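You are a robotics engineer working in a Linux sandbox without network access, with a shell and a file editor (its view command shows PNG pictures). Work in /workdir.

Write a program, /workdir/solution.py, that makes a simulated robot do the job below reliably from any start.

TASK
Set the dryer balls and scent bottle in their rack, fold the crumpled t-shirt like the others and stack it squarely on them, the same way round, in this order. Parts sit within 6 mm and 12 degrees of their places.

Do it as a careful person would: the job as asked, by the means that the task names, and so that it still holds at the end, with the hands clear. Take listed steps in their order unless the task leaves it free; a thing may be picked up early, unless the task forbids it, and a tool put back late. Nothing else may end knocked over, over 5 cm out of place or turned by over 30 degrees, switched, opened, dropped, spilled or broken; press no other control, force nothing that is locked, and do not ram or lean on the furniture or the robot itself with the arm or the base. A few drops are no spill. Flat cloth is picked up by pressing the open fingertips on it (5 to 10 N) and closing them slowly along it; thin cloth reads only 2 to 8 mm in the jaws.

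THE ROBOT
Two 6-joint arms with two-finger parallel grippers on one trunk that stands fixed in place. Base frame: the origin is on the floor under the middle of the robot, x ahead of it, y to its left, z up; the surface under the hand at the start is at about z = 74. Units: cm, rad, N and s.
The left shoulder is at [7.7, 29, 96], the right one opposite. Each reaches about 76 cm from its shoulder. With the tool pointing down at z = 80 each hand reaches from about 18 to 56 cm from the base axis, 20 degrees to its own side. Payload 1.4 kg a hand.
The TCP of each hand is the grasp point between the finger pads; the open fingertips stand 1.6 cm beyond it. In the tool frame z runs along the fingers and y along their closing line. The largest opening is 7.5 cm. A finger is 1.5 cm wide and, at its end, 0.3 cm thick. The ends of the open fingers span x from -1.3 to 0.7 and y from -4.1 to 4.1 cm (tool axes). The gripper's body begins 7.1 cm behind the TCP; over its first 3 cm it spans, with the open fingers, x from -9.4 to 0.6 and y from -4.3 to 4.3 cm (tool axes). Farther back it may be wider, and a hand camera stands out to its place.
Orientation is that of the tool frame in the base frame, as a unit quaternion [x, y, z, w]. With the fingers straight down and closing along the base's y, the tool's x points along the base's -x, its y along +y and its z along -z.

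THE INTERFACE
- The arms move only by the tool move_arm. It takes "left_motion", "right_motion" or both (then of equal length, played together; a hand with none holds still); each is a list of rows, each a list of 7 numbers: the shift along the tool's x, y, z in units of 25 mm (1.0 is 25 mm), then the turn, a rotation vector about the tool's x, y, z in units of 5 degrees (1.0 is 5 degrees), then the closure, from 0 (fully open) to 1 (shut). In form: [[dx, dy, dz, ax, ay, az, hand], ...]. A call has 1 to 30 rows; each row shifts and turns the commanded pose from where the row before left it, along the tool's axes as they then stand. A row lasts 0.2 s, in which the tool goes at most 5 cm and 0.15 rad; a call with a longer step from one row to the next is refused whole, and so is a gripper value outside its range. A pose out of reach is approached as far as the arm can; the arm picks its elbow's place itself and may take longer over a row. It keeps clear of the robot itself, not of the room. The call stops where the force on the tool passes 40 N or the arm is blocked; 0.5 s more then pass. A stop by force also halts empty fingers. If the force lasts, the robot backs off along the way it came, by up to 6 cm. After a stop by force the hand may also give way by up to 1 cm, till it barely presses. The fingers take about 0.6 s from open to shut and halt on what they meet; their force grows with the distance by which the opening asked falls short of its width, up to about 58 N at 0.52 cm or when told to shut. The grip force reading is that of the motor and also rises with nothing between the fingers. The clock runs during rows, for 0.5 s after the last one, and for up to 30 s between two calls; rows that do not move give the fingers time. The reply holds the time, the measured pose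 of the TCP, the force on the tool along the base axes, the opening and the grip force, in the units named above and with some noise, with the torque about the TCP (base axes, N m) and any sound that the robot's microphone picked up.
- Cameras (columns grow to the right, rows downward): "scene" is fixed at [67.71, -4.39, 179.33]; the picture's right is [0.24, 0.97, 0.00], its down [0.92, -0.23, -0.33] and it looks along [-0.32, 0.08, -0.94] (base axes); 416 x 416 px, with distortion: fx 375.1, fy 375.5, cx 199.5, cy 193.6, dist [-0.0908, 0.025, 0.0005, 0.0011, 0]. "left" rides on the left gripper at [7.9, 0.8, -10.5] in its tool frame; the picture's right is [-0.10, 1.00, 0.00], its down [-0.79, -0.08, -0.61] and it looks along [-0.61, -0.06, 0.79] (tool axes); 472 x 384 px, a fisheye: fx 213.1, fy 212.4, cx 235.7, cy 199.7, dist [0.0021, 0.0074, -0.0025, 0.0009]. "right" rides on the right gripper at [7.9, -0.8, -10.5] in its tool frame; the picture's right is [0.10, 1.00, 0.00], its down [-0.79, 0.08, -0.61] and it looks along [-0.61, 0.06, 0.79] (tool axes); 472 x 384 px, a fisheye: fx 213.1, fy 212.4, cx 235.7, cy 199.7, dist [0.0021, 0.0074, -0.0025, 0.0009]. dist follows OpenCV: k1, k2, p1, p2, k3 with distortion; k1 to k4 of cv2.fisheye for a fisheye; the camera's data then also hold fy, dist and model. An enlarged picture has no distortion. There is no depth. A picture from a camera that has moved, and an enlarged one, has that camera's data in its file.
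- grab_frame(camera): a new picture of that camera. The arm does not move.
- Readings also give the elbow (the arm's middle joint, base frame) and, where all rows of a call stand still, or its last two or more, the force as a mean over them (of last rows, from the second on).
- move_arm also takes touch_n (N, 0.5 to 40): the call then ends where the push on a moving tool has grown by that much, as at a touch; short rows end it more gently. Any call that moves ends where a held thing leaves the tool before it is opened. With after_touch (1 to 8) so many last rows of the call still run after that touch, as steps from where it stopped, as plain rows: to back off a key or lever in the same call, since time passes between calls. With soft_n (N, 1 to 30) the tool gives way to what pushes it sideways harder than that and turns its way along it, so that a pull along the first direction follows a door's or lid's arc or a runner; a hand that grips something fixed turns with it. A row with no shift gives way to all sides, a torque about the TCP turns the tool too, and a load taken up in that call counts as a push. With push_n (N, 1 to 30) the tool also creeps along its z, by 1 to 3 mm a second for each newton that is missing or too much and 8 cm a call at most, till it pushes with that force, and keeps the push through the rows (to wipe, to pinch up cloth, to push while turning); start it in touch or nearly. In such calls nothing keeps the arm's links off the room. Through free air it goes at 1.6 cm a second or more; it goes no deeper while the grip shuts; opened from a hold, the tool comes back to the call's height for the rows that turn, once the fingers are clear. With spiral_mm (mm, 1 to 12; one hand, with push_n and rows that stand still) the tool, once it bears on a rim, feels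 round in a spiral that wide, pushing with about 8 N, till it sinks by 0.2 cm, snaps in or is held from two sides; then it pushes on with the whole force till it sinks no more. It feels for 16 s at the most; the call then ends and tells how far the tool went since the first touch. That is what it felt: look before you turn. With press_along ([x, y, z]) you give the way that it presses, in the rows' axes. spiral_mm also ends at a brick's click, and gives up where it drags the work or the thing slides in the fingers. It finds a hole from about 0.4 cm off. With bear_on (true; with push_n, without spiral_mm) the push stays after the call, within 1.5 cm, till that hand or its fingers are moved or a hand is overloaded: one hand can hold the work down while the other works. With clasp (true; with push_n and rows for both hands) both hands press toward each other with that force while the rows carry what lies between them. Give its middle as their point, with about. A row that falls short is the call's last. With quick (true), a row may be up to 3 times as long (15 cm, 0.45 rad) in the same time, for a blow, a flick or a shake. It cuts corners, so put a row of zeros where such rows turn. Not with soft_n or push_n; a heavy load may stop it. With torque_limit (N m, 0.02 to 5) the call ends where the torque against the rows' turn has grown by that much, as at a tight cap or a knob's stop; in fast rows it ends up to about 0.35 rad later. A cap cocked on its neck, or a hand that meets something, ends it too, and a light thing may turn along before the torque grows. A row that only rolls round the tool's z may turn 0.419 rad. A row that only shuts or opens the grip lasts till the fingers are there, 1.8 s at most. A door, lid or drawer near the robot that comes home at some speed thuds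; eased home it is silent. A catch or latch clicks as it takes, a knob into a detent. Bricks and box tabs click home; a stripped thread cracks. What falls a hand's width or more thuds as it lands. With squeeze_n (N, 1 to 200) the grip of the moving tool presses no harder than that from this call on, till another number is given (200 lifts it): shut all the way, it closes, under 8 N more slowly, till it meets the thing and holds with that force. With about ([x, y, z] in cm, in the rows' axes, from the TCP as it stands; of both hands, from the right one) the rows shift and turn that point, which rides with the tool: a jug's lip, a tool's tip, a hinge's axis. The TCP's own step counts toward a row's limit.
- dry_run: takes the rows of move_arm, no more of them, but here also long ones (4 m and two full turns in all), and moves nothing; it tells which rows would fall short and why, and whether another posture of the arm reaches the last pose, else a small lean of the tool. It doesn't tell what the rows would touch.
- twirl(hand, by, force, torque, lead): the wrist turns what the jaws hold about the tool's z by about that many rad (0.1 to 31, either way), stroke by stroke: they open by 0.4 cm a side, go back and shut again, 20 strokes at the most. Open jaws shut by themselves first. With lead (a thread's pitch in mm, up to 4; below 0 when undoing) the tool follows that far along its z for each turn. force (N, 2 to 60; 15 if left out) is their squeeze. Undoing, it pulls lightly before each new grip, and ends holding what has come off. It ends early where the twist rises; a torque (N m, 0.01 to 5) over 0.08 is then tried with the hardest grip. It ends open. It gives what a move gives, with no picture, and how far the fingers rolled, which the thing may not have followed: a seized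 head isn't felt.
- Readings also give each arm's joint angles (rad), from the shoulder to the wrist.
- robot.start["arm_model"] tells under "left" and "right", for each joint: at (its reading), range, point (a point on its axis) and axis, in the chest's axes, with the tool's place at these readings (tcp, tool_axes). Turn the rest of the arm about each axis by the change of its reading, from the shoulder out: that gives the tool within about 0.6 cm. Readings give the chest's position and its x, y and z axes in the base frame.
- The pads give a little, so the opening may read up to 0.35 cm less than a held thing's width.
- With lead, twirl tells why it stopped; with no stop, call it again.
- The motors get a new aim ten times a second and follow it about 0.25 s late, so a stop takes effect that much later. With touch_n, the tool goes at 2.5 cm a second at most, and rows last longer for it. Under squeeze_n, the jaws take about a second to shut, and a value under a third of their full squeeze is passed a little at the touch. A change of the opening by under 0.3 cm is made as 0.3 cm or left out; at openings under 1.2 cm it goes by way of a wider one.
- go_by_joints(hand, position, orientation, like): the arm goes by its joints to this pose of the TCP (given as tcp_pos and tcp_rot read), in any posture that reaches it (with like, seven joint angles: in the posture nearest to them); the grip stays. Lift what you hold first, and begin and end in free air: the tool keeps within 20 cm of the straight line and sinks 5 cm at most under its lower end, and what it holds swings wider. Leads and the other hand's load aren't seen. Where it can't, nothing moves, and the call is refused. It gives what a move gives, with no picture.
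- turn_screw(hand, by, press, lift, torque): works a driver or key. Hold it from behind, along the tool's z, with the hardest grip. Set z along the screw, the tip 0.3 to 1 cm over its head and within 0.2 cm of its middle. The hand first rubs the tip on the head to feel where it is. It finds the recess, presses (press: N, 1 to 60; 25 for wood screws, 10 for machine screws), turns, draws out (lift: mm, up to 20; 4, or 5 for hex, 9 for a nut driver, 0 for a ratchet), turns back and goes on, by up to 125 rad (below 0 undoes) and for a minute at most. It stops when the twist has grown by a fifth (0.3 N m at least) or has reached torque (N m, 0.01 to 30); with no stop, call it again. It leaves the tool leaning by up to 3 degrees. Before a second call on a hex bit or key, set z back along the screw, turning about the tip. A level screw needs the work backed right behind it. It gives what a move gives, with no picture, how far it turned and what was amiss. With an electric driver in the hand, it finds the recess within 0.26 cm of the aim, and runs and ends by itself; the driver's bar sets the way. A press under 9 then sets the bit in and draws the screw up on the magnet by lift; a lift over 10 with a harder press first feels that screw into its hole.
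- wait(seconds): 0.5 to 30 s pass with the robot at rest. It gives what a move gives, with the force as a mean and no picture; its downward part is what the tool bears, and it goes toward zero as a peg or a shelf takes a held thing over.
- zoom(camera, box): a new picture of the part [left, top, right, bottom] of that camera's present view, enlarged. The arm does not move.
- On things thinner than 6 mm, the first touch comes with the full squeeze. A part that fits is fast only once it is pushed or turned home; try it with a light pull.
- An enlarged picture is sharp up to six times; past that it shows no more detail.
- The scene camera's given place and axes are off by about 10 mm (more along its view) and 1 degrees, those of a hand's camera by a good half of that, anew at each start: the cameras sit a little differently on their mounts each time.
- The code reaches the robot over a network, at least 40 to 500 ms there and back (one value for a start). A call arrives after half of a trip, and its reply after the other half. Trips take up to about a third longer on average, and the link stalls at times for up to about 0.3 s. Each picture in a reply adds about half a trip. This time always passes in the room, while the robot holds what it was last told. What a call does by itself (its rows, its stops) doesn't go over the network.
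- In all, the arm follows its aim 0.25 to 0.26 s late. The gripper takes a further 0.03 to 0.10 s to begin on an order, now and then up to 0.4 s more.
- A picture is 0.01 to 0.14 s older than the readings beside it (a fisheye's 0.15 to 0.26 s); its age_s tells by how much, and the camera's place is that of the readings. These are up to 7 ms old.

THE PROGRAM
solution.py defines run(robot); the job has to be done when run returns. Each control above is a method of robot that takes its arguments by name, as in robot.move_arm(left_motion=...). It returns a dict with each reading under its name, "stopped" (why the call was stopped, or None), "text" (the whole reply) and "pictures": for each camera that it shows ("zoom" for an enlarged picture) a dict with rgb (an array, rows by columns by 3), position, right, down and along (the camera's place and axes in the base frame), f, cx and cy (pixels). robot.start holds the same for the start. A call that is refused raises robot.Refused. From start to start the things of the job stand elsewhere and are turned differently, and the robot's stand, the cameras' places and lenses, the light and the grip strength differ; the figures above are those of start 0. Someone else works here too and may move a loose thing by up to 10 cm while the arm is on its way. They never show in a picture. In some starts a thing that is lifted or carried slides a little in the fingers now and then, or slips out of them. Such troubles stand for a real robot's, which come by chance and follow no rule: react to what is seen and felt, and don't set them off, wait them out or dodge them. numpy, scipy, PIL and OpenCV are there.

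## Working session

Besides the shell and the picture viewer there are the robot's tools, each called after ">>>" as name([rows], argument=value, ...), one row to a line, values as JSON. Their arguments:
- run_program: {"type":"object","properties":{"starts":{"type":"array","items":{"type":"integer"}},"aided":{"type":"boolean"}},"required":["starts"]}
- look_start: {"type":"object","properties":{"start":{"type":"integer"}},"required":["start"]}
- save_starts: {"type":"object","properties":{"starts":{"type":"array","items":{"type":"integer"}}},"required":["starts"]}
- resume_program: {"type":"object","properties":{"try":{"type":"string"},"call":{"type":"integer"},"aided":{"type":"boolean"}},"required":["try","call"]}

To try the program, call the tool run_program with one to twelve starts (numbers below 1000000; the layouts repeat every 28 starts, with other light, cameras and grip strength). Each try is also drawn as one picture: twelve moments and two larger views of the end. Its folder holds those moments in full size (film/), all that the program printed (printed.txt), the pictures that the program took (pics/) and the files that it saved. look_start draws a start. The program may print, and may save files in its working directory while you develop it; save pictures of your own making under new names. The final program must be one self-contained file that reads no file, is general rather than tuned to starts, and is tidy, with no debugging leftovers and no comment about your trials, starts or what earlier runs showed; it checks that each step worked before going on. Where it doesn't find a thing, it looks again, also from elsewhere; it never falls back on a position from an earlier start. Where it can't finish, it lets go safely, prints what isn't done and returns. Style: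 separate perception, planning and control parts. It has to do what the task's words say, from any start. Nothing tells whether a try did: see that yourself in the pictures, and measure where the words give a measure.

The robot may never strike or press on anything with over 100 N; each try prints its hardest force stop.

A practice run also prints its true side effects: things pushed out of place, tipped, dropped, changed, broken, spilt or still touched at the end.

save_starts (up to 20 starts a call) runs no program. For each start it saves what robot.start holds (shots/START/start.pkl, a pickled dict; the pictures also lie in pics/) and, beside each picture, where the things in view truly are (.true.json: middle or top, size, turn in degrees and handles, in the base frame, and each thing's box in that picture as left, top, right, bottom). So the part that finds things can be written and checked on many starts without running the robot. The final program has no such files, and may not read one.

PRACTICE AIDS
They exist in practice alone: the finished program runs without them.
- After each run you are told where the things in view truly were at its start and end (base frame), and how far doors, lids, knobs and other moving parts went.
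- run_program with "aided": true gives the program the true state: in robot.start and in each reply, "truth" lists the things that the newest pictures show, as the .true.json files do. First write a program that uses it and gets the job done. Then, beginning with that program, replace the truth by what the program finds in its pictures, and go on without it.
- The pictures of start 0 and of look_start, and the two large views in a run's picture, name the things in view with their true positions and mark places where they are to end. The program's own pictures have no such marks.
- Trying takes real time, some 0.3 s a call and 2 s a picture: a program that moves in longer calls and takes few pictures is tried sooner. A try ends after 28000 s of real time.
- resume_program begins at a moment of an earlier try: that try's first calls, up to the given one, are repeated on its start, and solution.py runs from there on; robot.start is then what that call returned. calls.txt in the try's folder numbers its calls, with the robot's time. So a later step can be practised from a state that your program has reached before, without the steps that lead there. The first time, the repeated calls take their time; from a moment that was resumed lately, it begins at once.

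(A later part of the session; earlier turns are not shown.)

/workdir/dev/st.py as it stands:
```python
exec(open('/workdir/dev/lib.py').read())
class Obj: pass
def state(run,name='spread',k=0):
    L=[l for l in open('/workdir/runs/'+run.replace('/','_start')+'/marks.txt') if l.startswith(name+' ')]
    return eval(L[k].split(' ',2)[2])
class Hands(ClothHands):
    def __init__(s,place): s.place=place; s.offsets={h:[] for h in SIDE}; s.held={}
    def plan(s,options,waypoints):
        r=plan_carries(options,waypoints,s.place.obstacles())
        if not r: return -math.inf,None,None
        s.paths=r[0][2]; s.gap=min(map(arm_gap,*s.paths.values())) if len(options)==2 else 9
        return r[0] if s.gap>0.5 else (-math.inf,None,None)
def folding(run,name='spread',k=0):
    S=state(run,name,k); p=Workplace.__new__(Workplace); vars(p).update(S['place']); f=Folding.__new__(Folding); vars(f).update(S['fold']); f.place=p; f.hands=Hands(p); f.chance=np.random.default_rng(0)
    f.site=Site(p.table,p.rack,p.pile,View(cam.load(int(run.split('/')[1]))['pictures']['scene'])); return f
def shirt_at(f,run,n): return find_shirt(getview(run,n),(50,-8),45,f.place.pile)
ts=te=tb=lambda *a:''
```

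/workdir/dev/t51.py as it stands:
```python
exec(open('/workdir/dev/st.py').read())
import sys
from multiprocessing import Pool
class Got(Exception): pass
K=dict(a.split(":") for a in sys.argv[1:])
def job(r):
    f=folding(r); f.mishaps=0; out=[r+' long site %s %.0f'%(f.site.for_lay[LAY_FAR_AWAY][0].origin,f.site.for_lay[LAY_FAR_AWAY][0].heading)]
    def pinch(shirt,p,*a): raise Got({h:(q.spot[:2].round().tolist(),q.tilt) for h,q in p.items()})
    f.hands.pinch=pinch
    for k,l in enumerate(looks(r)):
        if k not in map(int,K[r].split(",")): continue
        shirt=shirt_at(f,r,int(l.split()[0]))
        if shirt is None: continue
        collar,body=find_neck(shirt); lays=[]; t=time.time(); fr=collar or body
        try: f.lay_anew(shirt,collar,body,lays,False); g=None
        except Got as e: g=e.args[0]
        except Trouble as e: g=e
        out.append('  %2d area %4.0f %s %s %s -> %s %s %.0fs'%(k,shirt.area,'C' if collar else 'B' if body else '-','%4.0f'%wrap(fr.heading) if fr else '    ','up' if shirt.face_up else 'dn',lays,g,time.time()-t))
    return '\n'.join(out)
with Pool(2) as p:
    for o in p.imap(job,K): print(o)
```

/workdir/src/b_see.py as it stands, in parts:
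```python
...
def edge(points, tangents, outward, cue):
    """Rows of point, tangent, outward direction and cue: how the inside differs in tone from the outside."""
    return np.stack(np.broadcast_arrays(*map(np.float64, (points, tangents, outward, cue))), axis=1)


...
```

```bash
cd /workdir && for m in 1 2 3; do sed "s/f.mishaps=0/f.mishaps=$m/" dev/t51.py > dev/t51b.py; python dev/t51b.py 062/14:4,5,6,7; done; sed -n '/^class Racking/,$p' src/g_job.py
```

```text
062/14 long site [73.  0.] 0
   4 area  334 -      up -> [] {'left': ([66.0, 4.0], 41)} 0s
   5 area  334 -      up -> [] {'left': ([66.0, 4.0], 41)} 0s
   6 area  332 -      up -> [] the hands cannot reach the shirt 1s
   7 area  339 -      up -> [] {'left': ([66.0, 4.0], 41)} 0s
062/14 long site [73.  0.] 0
   4 area  334 -      up -> [] the hands cannot reach the shirt 1s
   5 area  334 -      up -> [] {'left': ([66.0, 4.0], 41)} 1s
   6 area  332 -      up -> [] {'left': ([66.0, 4.0], 41)} 1s
   7 area  339 -      up -> [] the hands cannot reach the shirt 1s
062/14 long site [73.  0.] 0
   4 area  334 -      up -> [] the hands cannot reach the shirt 1s
   5 area  334 -      up -> [] {'left': ([66.0, 4.0], 41)} 1s
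   6 area  332 -      up -> [] {'left': ([66.0, 4.0], 41)} 1s
   7 area  339 -      up -> [] {'left': ([66.0, 4.0], 41)} 1s
class Racking:
    """Sets the balls and the bottle in the rack."""

    def __init__(self, place):
        self.place, self.arms, self.eyes = place, place.arms, place.eyes
        self.tilts, self.residuals, self.failed, self.drawn = {}, [], [], 0
        self.held_foot, self.held_up, self.bottle_on_rack = None, None, False

    def run(self):
        """Gives what is left undone."""
        place, failures = self.place, {"ball": 0, "bottle": 0}
        for _ in range(14):
            place.look_at_rack()
            place.look_for_balls()
            if not self.bottle_on_rack and failures["bottle"] < 5:
                place.look_for_bottle()
            log('survey', np.array(place.table), 'balls', len(place.balls), place.filled * 1, place.bottle)  #D
            steps = [("ball", seat, SEATS[seat]) for seat in np.flatnonzero(~place.filled)] * (failures["ball"] < 9)
            steps += [("bottle", None, SOCKET)] * (place.bottle is not None and not place.bottle_seated and failures["bottle"] < 5)
            steps = [step for step in steps if place.balls or step[0] == "bottle"]
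            if not steps:
                break
            steps.sort(key=lambda step: (failures[step[0]] // 2, step[0] == "ball", -stretch("left", place.rack.world(step[2]))))
            for kind, seat, _ in steps:
                try:
                    if kind == "bottle" and place.bottle_axis[2] < 0.5:
                        self.stand_bottle_up()
                        break
                    if kind == "bottle":
                        self.seat_bottle()
                    elif place.balls and not self.seat_ball(seat):
                        break
                except Trouble as trouble:
                    print(f"Racking a {kind}: {trouble}.")
                    failures[kind] += 1
                    self.put_down_all()
                    break
        if self.residuals:
            self.eyes.offset[:2] += np.median(self.residuals, axis=0)
        self.residuals, place.cloth = [], np.zeros((0, 2))
        empty = int((~place.filled).sum())
        place.balls = [ball for ball in place.balls if on_table(place.table, ball)][:empty]
        return [f"{empty} of the balls not in the rack"] * (empty > 0) + ["the bottle not in the rack"] * (not place.bottle_seated)

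    def mend(self):
        """Looks whether all is still in the rack, and puts back what is not. Gives what is left undone."""
        place = self.place
        for _ in range(2):
            standing, _, offset = place.look_at_socket()
            seated = place.bottle_seated and standing > 0.7 and (offset is None or length(offset) < 1.2)
            if seated and place.filled.all():
                return []
        place.bottle_seated = self.bottle_on_rack = seated
        return self.run()

    def put_down_all(self):
        """Sets down whatever a hand still holds, on a free spot or else where it is."""
        arms = self.arms
        for hand in SIDE:
            try:
                if arms.closure[hand] == 1 and arms.opening(hand) > 1.0:
                    self.set_aside(hand)
                elif arms.closure[hand] > 0:
                    arms.shift({hand: (0, 0, max(0.0, SAFE_Z - arms.aim[hand].pos[2]))})
                    arms.set_opening([hand], FULL_OPENING)
            except Trouble as trouble:
                print(f"Putting a thing down: {trouble}.")
                arms.let_go_gently()
                arms.closure[hand] = 0.0

    def set_aside(self, hand):
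        """Sets the held ball or bottle down where both hands reach it. Gives that spot."""
        obstacles, options = self.place.obstacles(), []
        for spot in relay_spots(self.place.table, obstacles)[::3]:
            if self.arms.opening(hand) > 3.5:
                grip = best_grip(hand, at(spot, BALL_Z + 0.3), BALL_HOLD, 6.4, obstacles)
            else:
                grip = best_grip(hand, at(spot, TABLE_Z + BOTTLE_WAIST), BOTTLE_HOLD, 4.0, obstacles, [self.tilts[hand]])
            options += [(grip.score - 0.01 * len(options), grip.pose, spot)] if grip else []
        if not options:
            raise Trouble("there is no free spot on the table")
        _, pose, spot = max(options, key=first)
        self.set_down(hand, pose)
        return spot

    def set_down(self, hand, pose):
        self.arms.travel({hand: raised(pose, 3.0)})
        self.arms.settle({hand: pose.pos + (0, 0, 3.0)}, 0.6, 1)
        self.arms.shift({hand: (0, 0, -3.4 if self.arms.opening(hand) > 3.5 else -4.6)}, 1.0)
        self.let_go(hand)

    def let_go(self, hand):
        self.arms.set_opening([hand], self.arms.opening(hand) + 0.7)
        self.arms.set_opening([hand], min(self.arms.opening(hand) + 1.2, 6.4))
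        self.arms.shift({hand: (0, 0, HOVER)})
        self.arms.closure[hand] = 0.0

    def check_hold(self, hand, width):
        if abs(self.arms.opening(hand) - width) > 0.6:
            raise Trouble(f"nothing is held: the {hand} hand reads {self.arms.opening(hand)} cm")

    def sight_hole(self, hand, spot):
        """The hand's view, where it shows a hole of the rack, and the turn that levels it. Follows a rack that has moved."""
        for last_look in (False, True):
            view = self.eyes.hand(hand)
            free = view.screens
            view.screens = free + [(view.tool.pos, view.opening / 2 + 0.6)]
            hole, turn, match = fit_rack(view, self.place.rack, self.place.filled, spot)
            view.screens = free
            if match < .6: log('   rack match %.2f' % match)  #D
            if match > (0.4 if last_look else 0.5):
                return view, hole, turn
            if not last_look:
                pose, before = self.arms.aim[hand], self.place.rack.world(spot)
                self.place.look_at_rack()
                self.arms.travel({hand: shifted(raised(pose, 1.5), at(self.place.rack.world(spot) - before, 0.0))})
        raise Trouble("the rack is not seen from the hand")

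    # The balls

    def choose_ball(self):
        """The hand and the ball that are easiest, the left hand being the one that reaches the rack."""
        options = []
        for hand, (index, ball) in itertools.product(SIDE, enumerate(self.place.balls)):
            grip = best_grip(hand, at(ball, BALL_Z), BALL_HOLD, FULL_OPENING, self.place.obstacles(ball), failed=self.failed)
            if grip:
                doubt = sum(length(ball - other) < 2.0 for other in self.place.false_balls) + (not on_table(self.place.table, ball))
                options.append((grip.score - 0.55 * (hand == "right") - doubt, hand, index, grip))
        if not options:
            raise Trouble("no ball is in reach")
        return max(options, key=first)[1:]

    def take_ball(self, hand, index, grip, hold=BALL_HOLD, opening=FULL_OPENING):
        place, arms = self.place, self.arms
        expected, leeway = place.balls.pop(index), 3.3 + 1.2 * min(len(self.failed), 2)
        self.failed.append(grip.pose)
        arms.park([OTHER[hand]])
        arms.travel({hand: raised(grip.pose, HOVER)})
        view = self.eyes.hand(hand)
        near = [ball for ball in find_balls(view, place.table, expected, 7.0) if length(ball - expected) < leeway]
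        centre, match = fit_ball(view, at(min(near, key=lambda ball: length(ball - expected), default=expected), BALL_Z))
        log('ball', hand, expected, 'tilt', grip.tilt, 'score %.1f' % grip.score, 'seen', centre - at(expected, BALL_Z), '%.2f' % match, len(near), tr('dryer', centre))  #D
        seated = (length(place.rack.world(SEATS[place.filled]) - centre[:2]) < 2.2).any()
        if match < (0.28 if near else 0.6) or length(centre[:2] - expected) > leeway or seated:
            place.false_balls += [expected] * int(not near or seated)
            raise Trouble("the ball is not where it was")
        self.residuals.append(centre[:2] - expected)
        target = centre - arms.pose(hand).rot @ hold
        arms.plan_opening([hand], opening)
        arms.shift({hand: target + 4.0 * UP - arms.pose(hand).pos})
        arms.settle({hand: target + 4.0 * UP}, 0.4, 2, (1, 1, 0))
        centre, match = fit_ball(self.eyes.hand(hand), centre)
        if match < .7 or length(centre - arms.pose(hand).rot @ BALL_HOLD - target) > .8: log('   again', centre - arms.pose(hand).rot @ BALL_HOLD - target, '%.2f' % match)  #D
        if match < 0.25:
            raise Trouble("the ball has gone")
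        target = centre - arms.pose(hand).rot @ hold
        arms.settle({hand: target}, 0.45, 1, (1, 1, 0))
        arms.shift({hand: target - arms.pose(hand).pos}, 2.0)
        arms.settle({hand: target}, 0.6, 2, (0, 0, 1))
        arms.shut([hand], BALL_FORCE)
        self.check_hold(hand, 2 * BALL_RADIUS - 0.25)
        self.failed.pop()

    def draw_out(self, hand, index, grip):
        """Slides a ball away from the shirt. Were it lifted there, cloth caught with it would come along."""
        place, self.drawn = self.place, self.drawn + 1
        way = way_out(hand, grip.pose, place.table, place.obstacles(place.balls[index]))
        self.take_ball(hand, index, grip, SHALLOW_BALL_HOLD, 6.8)
        log('   draw out', way, self.arms.opening(hand))  #D
        self.arms.shift({hand: way}, 1.5)
        self.arms.shift({hand: -0.6 * UP}, 1.0)
        self.let_go(hand)

    def seat_ball(self, seat):
        """Gives whether a ball went into the seat; if not, one was moved to make it easier."""
        place, arms = self.place, self.arms
        hand, index, grip = self.choose_ball()
        log('   heap room %.1f' % clearance(grip.pose, FULL_OPENING, place.heap()))  #D
        if self.drawn < 3 and clearance(grip.pose, FULL_OPENING, place.heap()) < 0.9:
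            self.draw_out(hand, index, grip)
            return False
        if hand == "right":
            self.take_ball(hand, index, grip)
            spot = self.set_aside(hand)
            place.balls.append(spot)
            hand, index = "left", -1
            grip = best_grip(hand, at(spot, BALL_Z), BALL_HOLD, FULL_OPENING, place.obstacles(spot))
        put = best_grip(hand, at(place.rack.world(SEATS[seat]), SEATED_BALL_Z + 0.3), BALL_HOLD, 6.4, place.obstacles())
        if put is None or grip is None:
            raise Trouble("the seat is out of reach")
        self.take_ball(hand, index, grip)
        arms.travel({hand: raised(put.pose, 5.5)})
        self.check_hold(hand, 2 * BALL_RADIUS - 0.25)
        view, hole, turn = self.sight_hole(hand, SEATS[seat])
        way = (hole - view.tool.pos - view.tool.rot @ BALL_HOLD) @ turn
        target = view.tool.pos + way + (SEATED_BALL_Z - RACK_Z + 0.3) * UP
        arms.shift({hand: target + (0, 0, 2.5) - arms.pose(hand).pos})
        arms.settle({hand: target}, 0.4, 2, (1, 1, 0))
        arms.shift({hand: target - arms.pose(hand).pos}, 1.5)
        if arms.load(hand) < 3.0:
            arms.settle({hand: target + 0.4 * UP}, 0.6, 1, (0, 0, 1))
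        log('   seat', seat, 'tilt', put.tilt, 'score %.1f' % put.score, 'err', arms.pose(hand).pos - target, 'vs plan', target - put.pose.pos)  #D
        self.check_hold(hand, 2 * BALL_RADIUS - 0.25)
        self.let_go(hand)
        place.filled[seat] = True
        return True

    # The bottle

    def take_bottle(self, hand, grip):
        place, arms = self.place, self.arms
        self.failed.append(grip.pose)
        arms.park([OTHER[hand]])
        arms.travel({hand: raised(grip.pose, HOVER)})
        view = self.eyes.hand(hand)
        guesses = [foot for foot, _ in find_bottle(view, place.bottle, 4.0)[:2]] + [place.bottle]
        foot, up, match = max((fit_bottle(view, guess, 0.7) for guess in guesses), key=last)
        log('bottle', hand, place.bottle, 'tilt', grip.tilt, 'score %.1f' % grip.score, 'seen', foot - place.bottle, '%.2f' % match, tr('bottle', foot))  #D
        if match < 0.65:
            place.false_bottles.append(place.bottle)
            self.bottle_on_rack = False
            raise Trouble("the bottle is not where it was")
        self.tilts[hand] = grip.tilt
        self.grasp_bottle(hand, foot, up)
        self.failed.pop()

    def stand_bottle_up(self):
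        """Takes the fallen bottle across its body, turns the hand by a right angle and sets the bottle on its foot."""
        place, arms = self.place, self.arms
        foot, axis, obstacles = place.bottle, place.bottle_axis, place.obstacles(place.bottle)
        plans = [(righting_grips(hand, foot + FALLEN_WAIST * axis, axis, spot, obstacles, self.failed), hand)
                 for spot in relay_spots(place.table, obstacles)[::6] for hand in SIDE]
        plans = [(*plan, hand) for plan, hand in plans if plan]
        if not plans:
            raise Trouble("the fallen bottle is out of reach")
        _, take, put, hand = max(plans, key=first)
        self.failed.append(take.pose)
        arms.park([OTHER[hand]])
        arms.travel({hand: raised(take.pose, HOVER)})
        view = self.eyes.hand(hand)
        guesses = find_fallen_bottle(view, foot + BOTTLE_HEIGHT / 2 * axis, 7.0, foot[2] - BOTTLE_RADIUS)[:2] + [(foot, axis, None)]
        foot, axis, match = max((fit_bottle(view, guess, 0.6, way, 0.12) for guess, way, _ in guesses), key=last)
        log('fallen', hand, place.bottle, place.bottle_axis, 'tilt', take.tilt, 'score %.1f' % take.score, 'seen', foot - place.bottle, axis, '%.2f' % match, tr('bottle', foot + 3.2 * axis))  #D
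        if match < 0.55 or axis @ place.bottle_axis < 0.9:
            place.false_bottles.append(place.bottle)
            raise Trouble("the fallen bottle is not where it was")
        self.tilts[hand] = put.tilt
        self.grasp_bottle(hand, foot, axis, FALLEN_WAIST, FALLEN_HOLD, 0.45)
        self.set_down(hand, put.pose)

    def grasp_bottle(self, hand, foot, up, waist=BOTTLE_WAIST, hold=BOTTLE_HOLD, least_match=0.6):
        """Comes down on the bottle in two steps, looking at it after each, and shuts."""
        place, arms = self.place, self.arms
        place.bottle, place.bottle_axis, place.bottle_handled, self.bottle_on_rack = None, UP, True, False
        arms.plan_opening([hand], 6.0 if up[2] > 0.5 else 5.0)
        for height in (4.5, 0.0):
            target = foot + waist * up + height * UP - arms.pose(hand).rot @ hold
            arms.shift({hand: target - arms.pose(hand).pos}, 2.0)
            arms.settle({hand: target}, 0.35, 2)
            foot, up, match = fit_bottle(self.eyes.hand(hand), foot, 0.5, up)
            if match < .8: log('   again', foot + waist * up + height * UP - arms.pose(hand).rot @ hold - arms.pose(hand).pos, '%.2f' % match)  #D
            if match < least_match:
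                raise Trouble("the bottle has gone")
        tool = arms.pose(hand)
        arms.shut([hand], BOTTLE_FORCE)
        self.check_hold(hand, 2 * BOTTLE_RADIUS - 0.1)
        self.held_foot, self.held_up = (foot - tool.pos) @ tool.rot * (1, 0, 1), up @ tool.rot * (1, 0, 1)
        self.held_up /= length(self.held_up)

    def way_to_socket(self, in_air=False):
        """The true way from the held bottle's foot to the socket's mouth, and the bottle's axis; it may have slid."""
        self.check_hold("left", 2 * BOTTLE_RADIUS - 0.1)
        view, hole, turn = self.sight_hole("left", SOCKET)
        tool = view.tool
        foot, up = tool.pos + tool.rot @ self.held_foot, tool.rot @ self.held_up
        fits = [fit_bottle(view, foot, spread, up, sway) for spread, sway in ((0.3, 0.04), (0.6, 0.15))]
        slid = last(fits[1]) > last(fits[0]) + 0.1
        if last(fits[int(slid)]) > 0.6:
            foot, up, _ = fits[int(slid)]
        log('   way', (hole - foot) @ turn, 'slid', (foot - view.tool.pos) @ view.tool.rot - self.held_foot, 'up', up @ turn, '%.2f %.2f' % (fits[0][2], fits[1][2]), tb())  #D
        if in_air and slid:
            self.held_foot, self.held_up = (foot - tool.pos) @ tool.rot, up @ tool.rot
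        return (hole - foot) @ turn, up @ turn

    def camera_side(self):
        return -at(unit(yaw_and_lean(self.arms.aim["left"].rot)[0]), 0.0)

    def slanted(self, up, slant, most=22.0):
        """The hand's pose that turns the held bottle about its foot, till it leans to the camera by the angle slant."""
        aim, back = self.arms.aim["left"], self.camera_side()
        turn = turn_about(np.cross(UP, back) * math.radians(np.clip(slant - math.degrees(math.asin(up @ back)), -most, most)))
        foot = aim.pos + aim.rot @ self.held_foot
        return Pose(foot + turn @ (aim.pos - foot), turn @ aim.rot)

    def right_bottle(self, up, slant):
        """Sets the bottle upright in its socket, pressing it down; it leans hardly more than by the slant it came with."""
        arms, back = self.arms, self.camera_side()
        slack = (arms.aim["left"].pos - arms.pose("left").pos) @ back
        pose = shifted(self.slanted(up, 0, slant + 3.0), -0.6 * slack * back - 0.8 * UP * (arms.load("left") < 8.0))
        log('   right', reachable("left", pose, 0.03), 'slack %.1f' % slack)  #D
        arms.move({"left": [pose]}, 1.0)

    def seat_bottle(self):
        """Takes the bottle to its socket, by way of a better spot on the table if the hand would have to lean much."""
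        place, arms = self.place, self.arms
        socket, obstacles = at(place.rack.world(SOCKET), RACK_Z - SOCKET_DEPTH), place.obstacles(place.bottle)
        direct = bottle_grips("left", place.bottle, socket, obstacles, self.failed, BOTTLE_SLANTS)
        alone = best_grip("left", socket + BOTTLE_WAIST * UP, BOTTLE_HOLD, 4.0, obstacles, np.add(TILTS, BOTTLE_SLANTS[0]))
        if alone is None:
            raise Trouble("the bottle's socket is out of reach")
        if direct is None or direct[0] < alone.score - 0.1:
            relays = []
            for spot in at(relay_spots(place.table, obstacles)[::5], TABLE_Z):
                onward = bottle_grips("left", spot, socket, obstacles, self.failed, BOTTLE_SLANTS)
                for hand in SIDE:
                    there = bottle_grips(hand, place.bottle, spot, obstacles, self.failed)
                    if there and onward:
                        relays.append((min(there[0], onward[0]), hand, there, onward, spot))
                if relays and max(relays, key=first)[0] > alone.score - 0.1:
                    break
            if relays and (direct is None or max(relays, key=first)[0] > direct[0] + 0.2):
                _, hand, (_, take, put), direct, spot = max(relays, key=first)
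                self.take_bottle(hand, take)
                self.set_down(hand, put.pose)
                place.bottle = spot
        if direct is None:
            raise Trouble("the bottle is out of reach")
        _, take, put = direct
        slant = put.tilt - take.tilt
        self.take_bottle("left", take)
        arms.travel({"left": raised(put.pose, SOCKET_DEPTH + 4.0)})
        log('   socket tilt', put.tilt, slant, 'score %.1f' % put.score, 'foot', self.held_foot)  #D
        self.insert_bottle(slant)
        for tries in range(4):
            self.let_go("left")
            foot, up = self.inspect_socket(0.7 + 0.2 * tries)
            if place.bottle_seated or not self.bottle_on_rack or tries == 3:
                break
            arms.move({"left": [Pose(arms.aim["left"].pos, put.pose.rot)]})
            self.grasp_bottle("left", foot, up)
            way, up = self.way_to_socket()
            if tries == 1 or length(way[:2]) > 1.2:
                self.insert_bottle(slant)
            else:
                self.right_bottle(up, slant)
        if not place.bottle_seated:
            raise Trouble("the bottle does not stand in its socket")

    def inspect_socket(self, leeway):
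        """Tells from above whether the bottle stands right in its socket, wrong, or not there. Gives its foot and axis."""
        place = self.place
        view, hole, turn = self.sight_hole("left", SOCKET)
        fits = [fit_bottle(view, hole - depth * turn[:, 2], spread, turn[:, 2], sway)
                for depth, spread, sway in ((SOCKET_DEPTH, 0.15, 0.05), (0.8, 0.4, 0.2))]
        foot, up, match = fits[int(last(fits[1]) > last(fits[0]) + 0.12)]
        top = (foot + BOTTLE_HEIGHT * up - hole) @ turn
        log('   socket: top', top, up @ turn, '%.2f %.2f' % (fits[0][2], fits[1][2]), tb())  #D
        pose, askew = self.arms.aim["left"], length(top[:2])
        standing, lying, offset = place.look_at_socket()
        from_hand = match > 0.55 and top[2] > 4.5 and (standing > min(lying, 0.72) or match > 0.88)
        from_above = standing > 0.82 and offset is not None
        self.bottle_on_rack = from_hand or from_above
        if match > 0.65 and askew < leeway:
            place.bottle_seated = self.bottle_on_rack and top[2] < BOTTLE_HEIGHT - 0.5 and (offset is None or length(offset) < 0.95)
        else:
            place.bottle_seated = from_above and length(offset) < 0.65 and (match < 0.8 or askew < 1.4)
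        place.bottle = at(place.rack.world(SOCKET), RACK_Z - SOCKET_DEPTH) if self.bottle_on_rack else None
        if place.bottle_seated or not self.bottle_on_rack:
            return foot, up
        self.arms.travel({"left": pose})
        if offset is None or askew > leeway or top[2] > BOTTLE_HEIGHT - 0.5:
            return foot, up
        view, hole, turn = self.sight_hole("left", SOCKET)
        up = at(offset, (CAP_FOOT + BOTTLE_HEIGHT) / 2)
        return fit_bottle(view, hole - SOCKET_DEPTH * turn[:, 2], 0.2, turn @ up / length(up))[:2]

    def lift_bottle(self):
        """Lifts the bottle clear of the rack. The arm first gives up its pull, which would drag the rack along."""
        arms = self.arms
        rise = RACK_Z + BOTTLE_WAIST + 4.0 - arms.aim["left"].pos[2]
        if rise > 2.0:
            arms.shift({"left": at(0.75 * (arms.pose("left").pos - arms.aim["left"].pos), 0.5)}, 1.0)
        arms.shift({"left": max(0.0, rise) * UP})

    def insert_bottle(self, slant):
        """Dips the low edge of the slanted bottle into the socket and draws it down the wall, which centres it."""
        arms, back = self.arms, self.camera_side()
        for short, aside in ((0.8, 0.0), (0.6, 0.0), (1.1, 0.3), (0.5, -0.3)):
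            self.lift_bottle()
            way, up = self.way_to_socket(in_air=True)
            arms.move({"left": [shifted(self.slanted(up, slant), way + 2.6 * UP - 0.8 * back)]}, 1.5)
            mouth = self.way_to_socket(in_air=True)[0] + arms.pose("left").pos
            arms.settle({"left": mouth + 1.1 * UP - short * back + aside * np.cross(UP, back)}, 0.15, 4, (1, 1, 0.6))
            arms.shift({"left": (mouth[2] - 0.6 - arms.pose("left").pos[2]) * UP}, 0.5)
            touch = arms.pose("left").pos[2]
            log('   down', arms.pose("left").pos - mouth, arms.reading['left_ft_force'])  #D
            for _ in range(7):
                moved = arms.pose("left").pos - mouth
                if touch - arms.pose("left").pos[2] > 0.85 or moved[2] < -1.5 or moved @ back > 0.7:
                    break
                arms.shift({"left": 0.7 * back + np.interp(arms.load("left"), (3.0, 5.0, 8.0), (-0.45, -0.2, 0.25)) * UP}, 0.35)
            log('   swept', _, arms.pose("left").pos - mouth, arms.reading['left_ft_force'])  #D
            way, up = self.way_to_socket()
            drop, depth = touch - arms.pose("left").pos[2], mouth[2] - arms.pose("left").pos[2]
            seen_inside = way @ back > 0.1 and way[2] > 0.3 and np.average((way[2], depth, drop + 0.3), weights=(1, 1, 2)) > 0.65
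            if seen_inside or (drop > 0.75 and depth > 0.75 and way @ back > -0.5 and length(way[:2]) < 1.9):
                self.right_bottle(up, slant)
                return
        self.lift_bottle()
        raise Trouble("the bottle does not go into its socket")
```

```bash
cd /workdir; ls -d runs/0*_start* | wc -l; grep -h "^Racking" runs/0[4-6]*_start*/printed.txt | sed -E 's/[0-9.]+ cm/N cm/; s/row [0-9]+/row N/' | sort | uniq -c | sort -rn | head -20; grep -l "Racking a bottle: the arm was stopped.*held thing\|Racking a bottle: nothing" runs/0*_start*/printed.txt; echo; grep -l " fallen " runs/0*_start*/log.txt | tr '\n' ' '; grep -c "" /dev/null; for f in $(grep -l "Racking a ball: the arm was stopped.*held thing" runs/0*_start*/printed.txt); do echo -n "$f "; done
```

```text
193
     47 Racking a ball: the ball is not where it was.
     13 Racking a bottle: the bottle is not where it was.
     13 Racking a bottle: the bottle does not go into its socket.
     10 Racking a ball: the arm fell short of a pose.
      9 Racking a ball: no ball is in reach.
      6 Racking a bottle: the fallen bottle is out of reach.
      6 Racking a bottle: the bottle is out of reach.
      5 Racking a bottle: the fallen bottle is not where it was.
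      5 Racking a bottle: nothing is held: the left hand reads N cm.
      4 Racking a bottle: the bottle has gone.
      3 Racking a bottle: the rack is not seen from the hand.
      2 Racking a bottle: the bottle does not stand in its socket.
      2 Racking a ball: nothing is held: the left hand reads N cm.
      1 Racking a bottle: the arm was stopped in row N (left hand): the force on the tool passed its limit at 40 N (the readings are from after the stop).
      1 Racking a bottle: the arm was stopped in row N (left hand): the arm was blocked (hand on something outside).
      1 Racking a ball: the rack is not seen from the hand.
      1 Racking a ball: the ball has gone.
runs/041_start20/printed.txt
runs/042_start14/printed.txt
runs/052_start1/printed.txt
runs/056_start7/printed.txt
runs/056_start9/printed.txt

runs/056_start1/log.txt runs/056_start16/log.txt runs/056_start24/log.txt runs/056_start7/log.txt runs/056_start9/log.txt runs/060_start18/log.txt 0
```

```bash
cd /workdir && cat dev/x_fall.py; for r in 056_start1 056_start16 056_start24 056_start7 056_start9 060_start18 052_start1 042_start14 041_start20; do echo "== $r"; grep -E "PRINT|fallen|candidates|knock" runs/$r/log.txt | sed -E 's/array\(//g; s/\]\),/]/g; s/ +/ /g; s/np.float64//g; s/'"'"'//g' | cut -c1-210 | head -16; done
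```

```text
_racking = Racking.run
def _knock(self):
    place, arms = self.place, self.arms
    k = int(round(abs(place.eyes.scene_camera.position[0]) * 100)) % 4
    if k < 2:
        try:
            place.look_at_rack(); place.look_for_balls(); place.look_for_bottle(); obs = place.obstacles(place.bottle)
            grips = [(g.score + (h == 'left'), h, g) for h in SIDE for g in [best_grip(h, place.bottle + BOTTLE_WAIST * UP, BOTTLE_HOLD, 6.0, obs)] if g]
            _, hand, grip = max(grips, key=first); self.take_bottle(hand, grip)
            spot = at(place.rack.world(SOCKET + (2.5, -3.0)), RACK_Z) if hand == 'left' and k else at(relay_spots(place.table, obs)[7], TABLE_Z)
            put = best_grip(hand, spot + (BOTTLE_WAIST + .6) * UP, BOTTLE_HOLD, 4.0, obs, [grip.tilt - 38, grip.tilt + 38])
            arms.travel({hand: put.pose}); self.let_go(hand); log('KNOCKED', spot)
        except Exception as e:
            log('knock failed', repr(e)); self.put_down_all()
    return _racking(self)
Racking.run = _knock
== 056_start1
 19 14.9 bottle candidates [(1.25, [59.0, -34.0], (1.0)), (1.23, [58.0, -34.0], (1.0)), (0.52, [67.0, 10.0], (1.0))]
 68 96.4 PRINT Racking a bottle: the bottle does not stand in its socket.
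 79 96.4 bottle candidates [(0.82, [84.0, 47.0], (0.0)), (0.67, [32.0, -34.0], (0.0)), (0.66, [65.0, 11.0], (1.0))]
 79 96.4 PRINT Racking a bottle: the fallen bottle is out of reach.
 90 96.4 bottle candidates [(0.88, [84.0, 47.0], (0.0)), (0.74, [32.0, -34.0], (0.0)), (0.56, [92.0, 40.0], (0.0))]
135 183.1 PRINT Racking a ball: the ball is not where it was.
147 187.9 bottle candidates [(0.81, [84.0, 47.0], (0.0)), (0.73, [32.0, -34.0], (0.0)), (0.54, [92.0, 40.0], (0.0))]
205 285.4 PRINT Racking a bottle: the fallen bottle is out of reach.
217 290.1 bottle candidates [(0.93, [83.0, 47.0], (0.0)), (0.67, [32.0, -34.0], (0.0)), (0.54, [92.0, 40.0], (0.0))]
217 290.1 PRINT Racking a bottle: the fallen bottle is out of reach.
229 290.1 bottle candidates [(0.89, [84.0, 47.0], (0.0)), (0.62, [32.0, -33.0], (0.0)), (0.57, [66.0, -75.0], (0.0))]
229 290.1 PRINT Racking a bottle: the fallen bottle is out of reach.
390 550.4 PRINT Folding the shirt in half: the arm was stopped in row 2 (left hand): the held thing left the tool.
443 633.4 PRINT Not done: the bottle not in the rack
== 056_start16
 19 14.8 bottle candidates [(1.24, [58.0, -34.0], (1.0)), (0.48, [65.0, -13.0], (1.0)), (0.39, [90.0, 28.0], (1.0))]
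 44 46.3 bottle candidates [(0.83, [37.0, 3.0], (1.0)), (0.76, [39.0, 7.0], (0.0)), (0.64, [30.0, -1.0], (0.0))]
 46 56.8 PRINT Racking a bottle: the bottle is not where it was.
 58 62.0 bottle candidates [((0.95), [39.0, 7.0], (0.0)), ((0.72), [89.0, -41.0], (0.0)), ((0.67), [30.0, -1.0], (0.0))]
 60 75.2 fallen left [39. 6.6 75.2] [-0.8 -0.6 0. ] tilt -40 score 1.5 seen [0.2 1.5 0.5] [-0.8 -0.6 0. ] 0.44 true-seen [ 0.1 -0.6 -0.6]
 60 75.2 PRINT Racking a bottle: the fallen bottle is not where it was.
 72 82.9 bottle candidates [((0.72), [39.0, 7.0], (0.0)), ((0.66), [30.0, -1.0], (0.0)), ((0.61), [89.0, -41.0], (0.0))]
 84 82.9 bottle candidates [((0.8), [30.0, -5.0], (0.0)), ((0.78), [30.0, -6.0], (0.0)), ((0.66), [30.0, -6.0], (0.0))]
147 186.3 PRINT Racking a ball: the ball is not where it was.
159 190.5 bottle candidates [((0.82), [38.0, 7.0], (0.0)), ((0.66), [30.0, -1.0], (0.0)), ((0.6), [37.0, 3.0], (1.0))]
219 296.9 fallen left [38.3 7.2 75.2] [-0.6 -0.8 0. ] tilt 44 score 1.4 seen [ 1.3 0.1 -0.2] [-0.6 -0.7 0.3] 0.92 true-seen [-0.9 0.4 -0.9]
243 322.6 bottle candidates [((0.94), [30.0, 0.0], (0.0)), ((0.91), [36.0, 3.0], (1.0)), ((0.89), [39.0, 4.0], (0.0))]
245 333.6 fallen right [30.1 0.2 75.2] [-0.2 -1. 0. ] tilt 44 score 1.4 seen [-1.5 0.2 -1.6] [-0.1 -1. 0.2] 0.55 true-seen [8.2 6.3 2.9]
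245 333.6 PRINT Racking a bottle: the fallen bottle is not where it was.
258 339.6 bottle candidates [((0.92), [36.0, 3.0], (1.0)), ((0.89), [39.0, 4.0], (0.0)), ((0.72), [89.0, -41.0], (0.0))]
383 507.3 PRINT Racking a bottle: the bottle does not go into its socket.
== 056_start24
 19 12.0 bottle candidates [(1.14, [28.0, -23.0], (1.0)), (0.72, [75.0, -45.0], (1.0)), (0.62, [46.0, -6.0], (1.0))]
 42 37.9 bottle candidates [(0.97, [36.0, 1.0], (1.0)), (0.87, [36.0, 1.0], (1.0)), (0.71, [75.0, -44.0], (1.0))]
 44 49.6 PRINT Racking a bottle: the bottle is not where it was.
 56 56.2 bottle candidates [((0.71), [36.0, 1.0], (1.0)), ((0.71), [46.0, -6.0], (1.0)), ((0.7), [75.0, -45.0], (1.0))]
 68 56.2 bottle candidates [((0.69), [36.0, 1.0], (1.0)), ((0.63), [75.0, -10.0], (0.0)), ((0.62), [75.0, -10.0], (0.0))]
 80 56.2 bottle candidates [((0.76), [36.0, 1.0], (1.0)), ((0.71), [46.0, -6.0], (1.0)), ((0.67), [75.0, -32.0], (1.0))]
 82 83.2 PRINT Racking a bottle: the bottle is not where it was.
 94 89.0 bottle candidates [((0.72), [75.0, -45.0], (1.0)), ((0.7), [46.0, -6.0], (1.0)), ((0.66), [75.0, -43.0], (1.0))]
106 89.0 bottle candidates [((0.69), [46.0, -6.0], (1.0)), ((0.66), [75.0, -3.0], (0.0)), ((0.59), [75.0, 1.0], (1.0))]
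118 89.0 bottle candidates [((0.72), [46.0, -6.0], (1.0)), ((0.64), [75.0, -32.0], (1.0)), ((0.63), [75.0, -26.0], (1.0))]
129 89.0 bottle candidates [((0.74), [74.0, -43.0], (0.0)), ((0.71), [75.0, -45.0], (1.0)), ((0.68), [75.0, -32.0], (0.0))]
225 249.0 PRINT Racking a bottle: the fallen bottle is out of reach.
238 251.9 bottle candidates [((0.73), [75.0, -45.0], (1.0)), ((0.71), [75.0, -32.0], (0.0)), ((0.7), [75.0, -44.0], (1.0))]
238 251.9 PRINT Racking a bottle: the bottle is out of reach.
250 251.9 bottle candidates [((1.14), [32.0, 3.0], (0.0)), ((0.72), [75.0, -45.0], (1.0)), ((0.71), [46.0, -6.0], (1.0))]
252 269.1 fallen left [31.9 2.9 75.2] [ 0.9 -0.5 0. ] tilt 40 score 0.0 seen [ 1.9 -0.9 0.3] [ 0.9 -0.5 -0.1] 0.91 true-seen [-1.5 1.9 0.1]
== 056_start7
 19 16.1 bottle candidates [(1.21, [44.0, -32.0], (1.0)), (0.44, [80.0, -41.0], (1.0)), (0.41, [80.0, 11.0], (1.0))]
 41 48.2 bottle candidates [(0.99, [37.0, 18.0], (0.0)), (0.88, [36.0, 13.0], (1.0)), (0.6, [31.0, 12.0], (0.0))]
 43 60.2 fallen left [36.8 18. 75.2] [-0.3 -0.9 0. ] tilt 0 score 0.0 seen [-0.1 0.4 2.2] [-0.3 -0.9 -0.3] 0.67 true-seen [ 0.2 -0.4 -1.1]
 48 67.4 PRINT Racking a bottle: nothing is held: the left hand reads 0.0 cm.
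 61 75.7 bottle candidates [(0.93, [37.0, 18.0], (0.0)), (0.87, [36.0, 14.0], (1.0)), (0.51, [31.0, 12.0], (0.0))]
 63 85.2 fallen left [37.4 18. 75.2] [-0.5 -0.9 0. ] tilt 44 score 0.9 seen [-0.4 0.4 -0.8] [-0.3 -0.9 0. ] 0.91 true-seen [ 0.2 -0.2 0.7]
 69 91.3 PRINT Racking a bottle: the bottle has gone.
 82 98.0 bottle candidates [(0.95, [37.0, 18.0], (0.0)), (0.86, [36.0, 14.0], (1.0)), (0.55, [30.0, 12.0], (0.0))]
 84 109.3 PRINT Racking a ball: the ball is not where it was.
 95 114.7 bottle candidates [(0.95, [37.0, 18.0], (0.0)), (0.89, [36.0, 14.0], (1.0)), (0.54, [31.0, 12.0], (0.0))]
183 260.5 fallen left [37.4 18. 75.2] [-0.5 -0.9 0. ] tilt -40 score 1.5 seen [-1. 0.5 -0.9] [-0.3 -0.9 0. ] 0.75 true-seen [ 0.7 -0.3 0.9]
207 284.1 bottle candidates [(1.02, [40.0, -1.0], (1.0)), (0.7, [47.0, 20.0], (0.0)), (0.69, [42.0, 1.0], (0.0))]
398 574.4 PRINT Folding the shirt in half: the left hand holds no cloth.
441 632.5 PRINT Folding the shirt in half: the left hand holds no cloth.
448 643.4 PRINT Folding the shirt anew: it does not lie stretched out.
508 732.5 PRINT Spreading the shirt: the arm fell short of a pose.
== 056_start9
 19 17.8 bottle candidates [(1.23, [36.0, -24.0], (1.0)), (0.43, [75.0, 26.0], (1.0)), (0.4, [75.0, 36.0], (1.0))]
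 42 57.1 bottle candidates [(0.89, [40.0, 31.0], (0.0)), (0.71, [15.0, 11.0], (0.0)), (0.68, [37.0, 31.0], (0.0))]
 44 72.7 fallen left [40.3 30.9 77. ] [-1. 0. 0.] tilt 44 score 0.3 seen [ 0.4 4.9 -0.5] [1. 0. 0.1] 0.75 true-seen [-0.4 -1.8 0.3]
 44 72.7 PRINT Racking a bottle: the fallen bottle is not where it was.
 56 78.2 bottle candidates [((0.71), [15.0, 11.0], (0.0)), ((0.68), [14.0, 2.0], (0.0)), ((0.6), [15.0, -8.0], (0.0))]
 67 78.2 bottle candidates [((0.91), [41.0, 36.0], (0.0)), ((0.72), [36.0, 31.0], (0.0)), ((0.67), [15.0, 12.0], (0.0))]
 69 104.6 fallen left [41.4 35.6 77. ] [1. 0. 0.] tilt 0 score 0.0 seen [ 9.4 0.3 -1.4] [-0.9 -0.3 0.1] 0.66 true-seen [-4.4 -0.8 1. ]
 69 104.6 PRINT Racking a bottle: the fallen bottle is not where it was.
 81 109.4 bottle candidates [((0.76), [36.0, 31.0], (0.0)), ((0.69), [48.0, 34.0], (0.0)), ((0.54), [15.0, 11.0], (0.0))]
167 279.2 fallen left [36.2 30.6 77. ] [1. 0.2 0. ] tilt 40 score -0.8 seen [0.4 0.1 1.8] [1. 0.2 0. ] 0.79 true-seen [ 3.4 0.7 -1.8]
172 289.3 PRINT Racking a bottle: nothing is held: the left hand reads 0.0 cm.
187 295.1 bottle candidates [((0.66), [14.0, 2.0], (0.0)), ((0.63), [36.0, 32.0], (0.0)), ((0.63), [15.0, -9.0], (0.0))]
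198 295.1 bottle candidates [((0.61), [36.0, 32.0], (0.0)), ((0.59), [15.0, 10.0], (0.0)), ((0.53), [75.0, 4.0], (1.0))]
210 295.1 bottle candidates [((0.74), [36.0, 31.0], (0.0)), ((0.7), [15.0, 11.0], (0.0)), ((0.69), [44.0, 39.0], (0.0))]
212 335.1 fallen left [36.2 31.2 77. ] [ 1. -0.2 0. ] tilt 0 score -1.2 seen [4.8 6.6 1. ] [ 0.9 -0.3 -0.1] 0.58 true-seen [-0.8 -4.8 -0.8]
215 339.6 PRINT Racking a bottle: the bottle has gone.
== 060_start18
 19 15.3 bottle candidates [(1.06, [21.0, -43.0], (1.0)), (0.84, [33.0, -23.0], (1.0)), (0.73, [33.0, -60.0], (1.0))]
112 141.3 PRINT Racking a bottle: the bottle does not go into its socket.
130 155.2 bottle candidates [(1.08, [38.0, 4.0], (1.0)), (0.81, [33.0, -23.0], (1.0)), (0.74, [24.0, -50.0], (0.0))]
156 194.7 PRINT Racking a bottle: the bottle does not stand in its socket.
167 194.7 bottle candidates [(1.01, [37.0, 21.0], (0.0)), (0.83, [37.0, 18.0], (0.0)), (0.82, [33.0, -23.0], (1.0))]
273 366.9 fallen left [37.1 21.3 77. ] [-0.2 1. 0. ] tilt -40 score 0.6 seen [0.4 4.1 0.7] [-1. -0.2 -0.1] 0.62 true-seen [2.2 0.4 0.2]
273 366.9 PRINT Racking a bottle: the fallen bottle is not where it was.
284 371.2 bottle candidates [((0.86), [32.0, -61.0], (1.0)), ((0.82), [33.0, -23.0], (1.0)), ((0.73), [24.0, -50.0], (0.0))]
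286 384.8 PRINT Racking a bottle: the bottle is not where it was.
297 387.6 bottle candidates [((0.82), [33.0, -23.0], (1.0)), ((0.72), [35.0, -32.0], (1.0)), ((0.72), [24.0, -51.0], (0.0))]
299 406.9 PRINT Racking a bottle: the bottle is not where it was.
378 528.0 PRINT Folding a side in: the arm was stopped in row 3 (right hand): the force on the tool passed its limit at 40 N (the readings are from after the stop).
463 646.1 PRINT Folding the shirt anew: size, not square, something sticks out, collar not in the middle.
738 1083.9 PRINT CRASH TimeoutError(cap) [(carry, 2394), (move, 1619), (_send, 1599), (call, 2769)]
== 052_start1
 19 17.1 bottle candidates [(1.7, [57.0, -33.0] (1.64, [56.0, -34.0])]
 74 104.1 PRINT Racking a bottle: nothing is held: the left hand reads 0.0 cm.
 86 110.2 bottle candidates [(1.51, [42.0, 30.0] (0.98, [43.0, 30.0])]
 88 119.5 PRINT Racking a bottle: the bottle is not where it was.
 98 124.2 bottle candidates [((1.27), [42.0, 30.0] ((0.76), [43.0, 30.0])]
218 323.2 PRINT Racking a bottle: the bottle is not where it was.
228 328.6 bottle candidates [((1.01), [42.0, 30.0] ((0.55), [90.0, 43.0])]
230 336.7 PRINT Racking a bottle: the bottle is not where it was.
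240 341.2 bottle candidates [((0.78), [42.0, 30.0] ((0.55), [90.0, 43.0])]
246 341.2 bottle candidates [((0.77), [42.0, 30.0] ((0.48), [90.0, 25.0])]
253 341.2 bottle candidates [((0.76), [42.0, 30.0] ((0.45), [91.0, 9.0])]
259 341.2 bottle candidates [((0.51), [31.0, -33.0] ((0.44), [91.0, -13.0])]
263 341.2 bottle candidates [((0.49), [31.0, -33.0])]
265 356.8 bottle candidates [((0.64), [44.0, -40.0] ((0.62), [44.0, -40.0])]
267 361.5 bottle candidates [((0.51), [50.0, -20.0] ((0.5), [31.0, -10.0])]
269 366.7 bottle candidates [((0.58), [44.0, -59.0] ((0.57), [40.0, -55.0])]
== 042_start14
 19 16.3 bottle candidates [(1.62, [42.0, -15.0] (0.88, [55.0, -3.0])]
164 239.3 PRINT Racking a bottle: the rack is not seen from the hand.
179 255.3 bottle candidates [(1.6, [37.0, 2.0] (0.92, [49.0, -12.0])]
379 507.8 PRINT Racking a bottle: nothing is held: the left hand reads 1.68 cm.
== 041_start20
 18 24.1 PRINT Racking a bottle: the bottle is not where it was.
 30 39.2 PRINT Racking a bottle: the bottle is not where it was.
145 203.3 PRINT Racking a bottle: the bottle is not where it was.
162 234.1 PRINT Racking a bottle: nothing is held: the left hand reads 0.0 cm.
170 257.0 PRINT Racking a bottle: the bottle is not where it was.
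175 263.3 PRINT Not done: the bottle not in the rack
```

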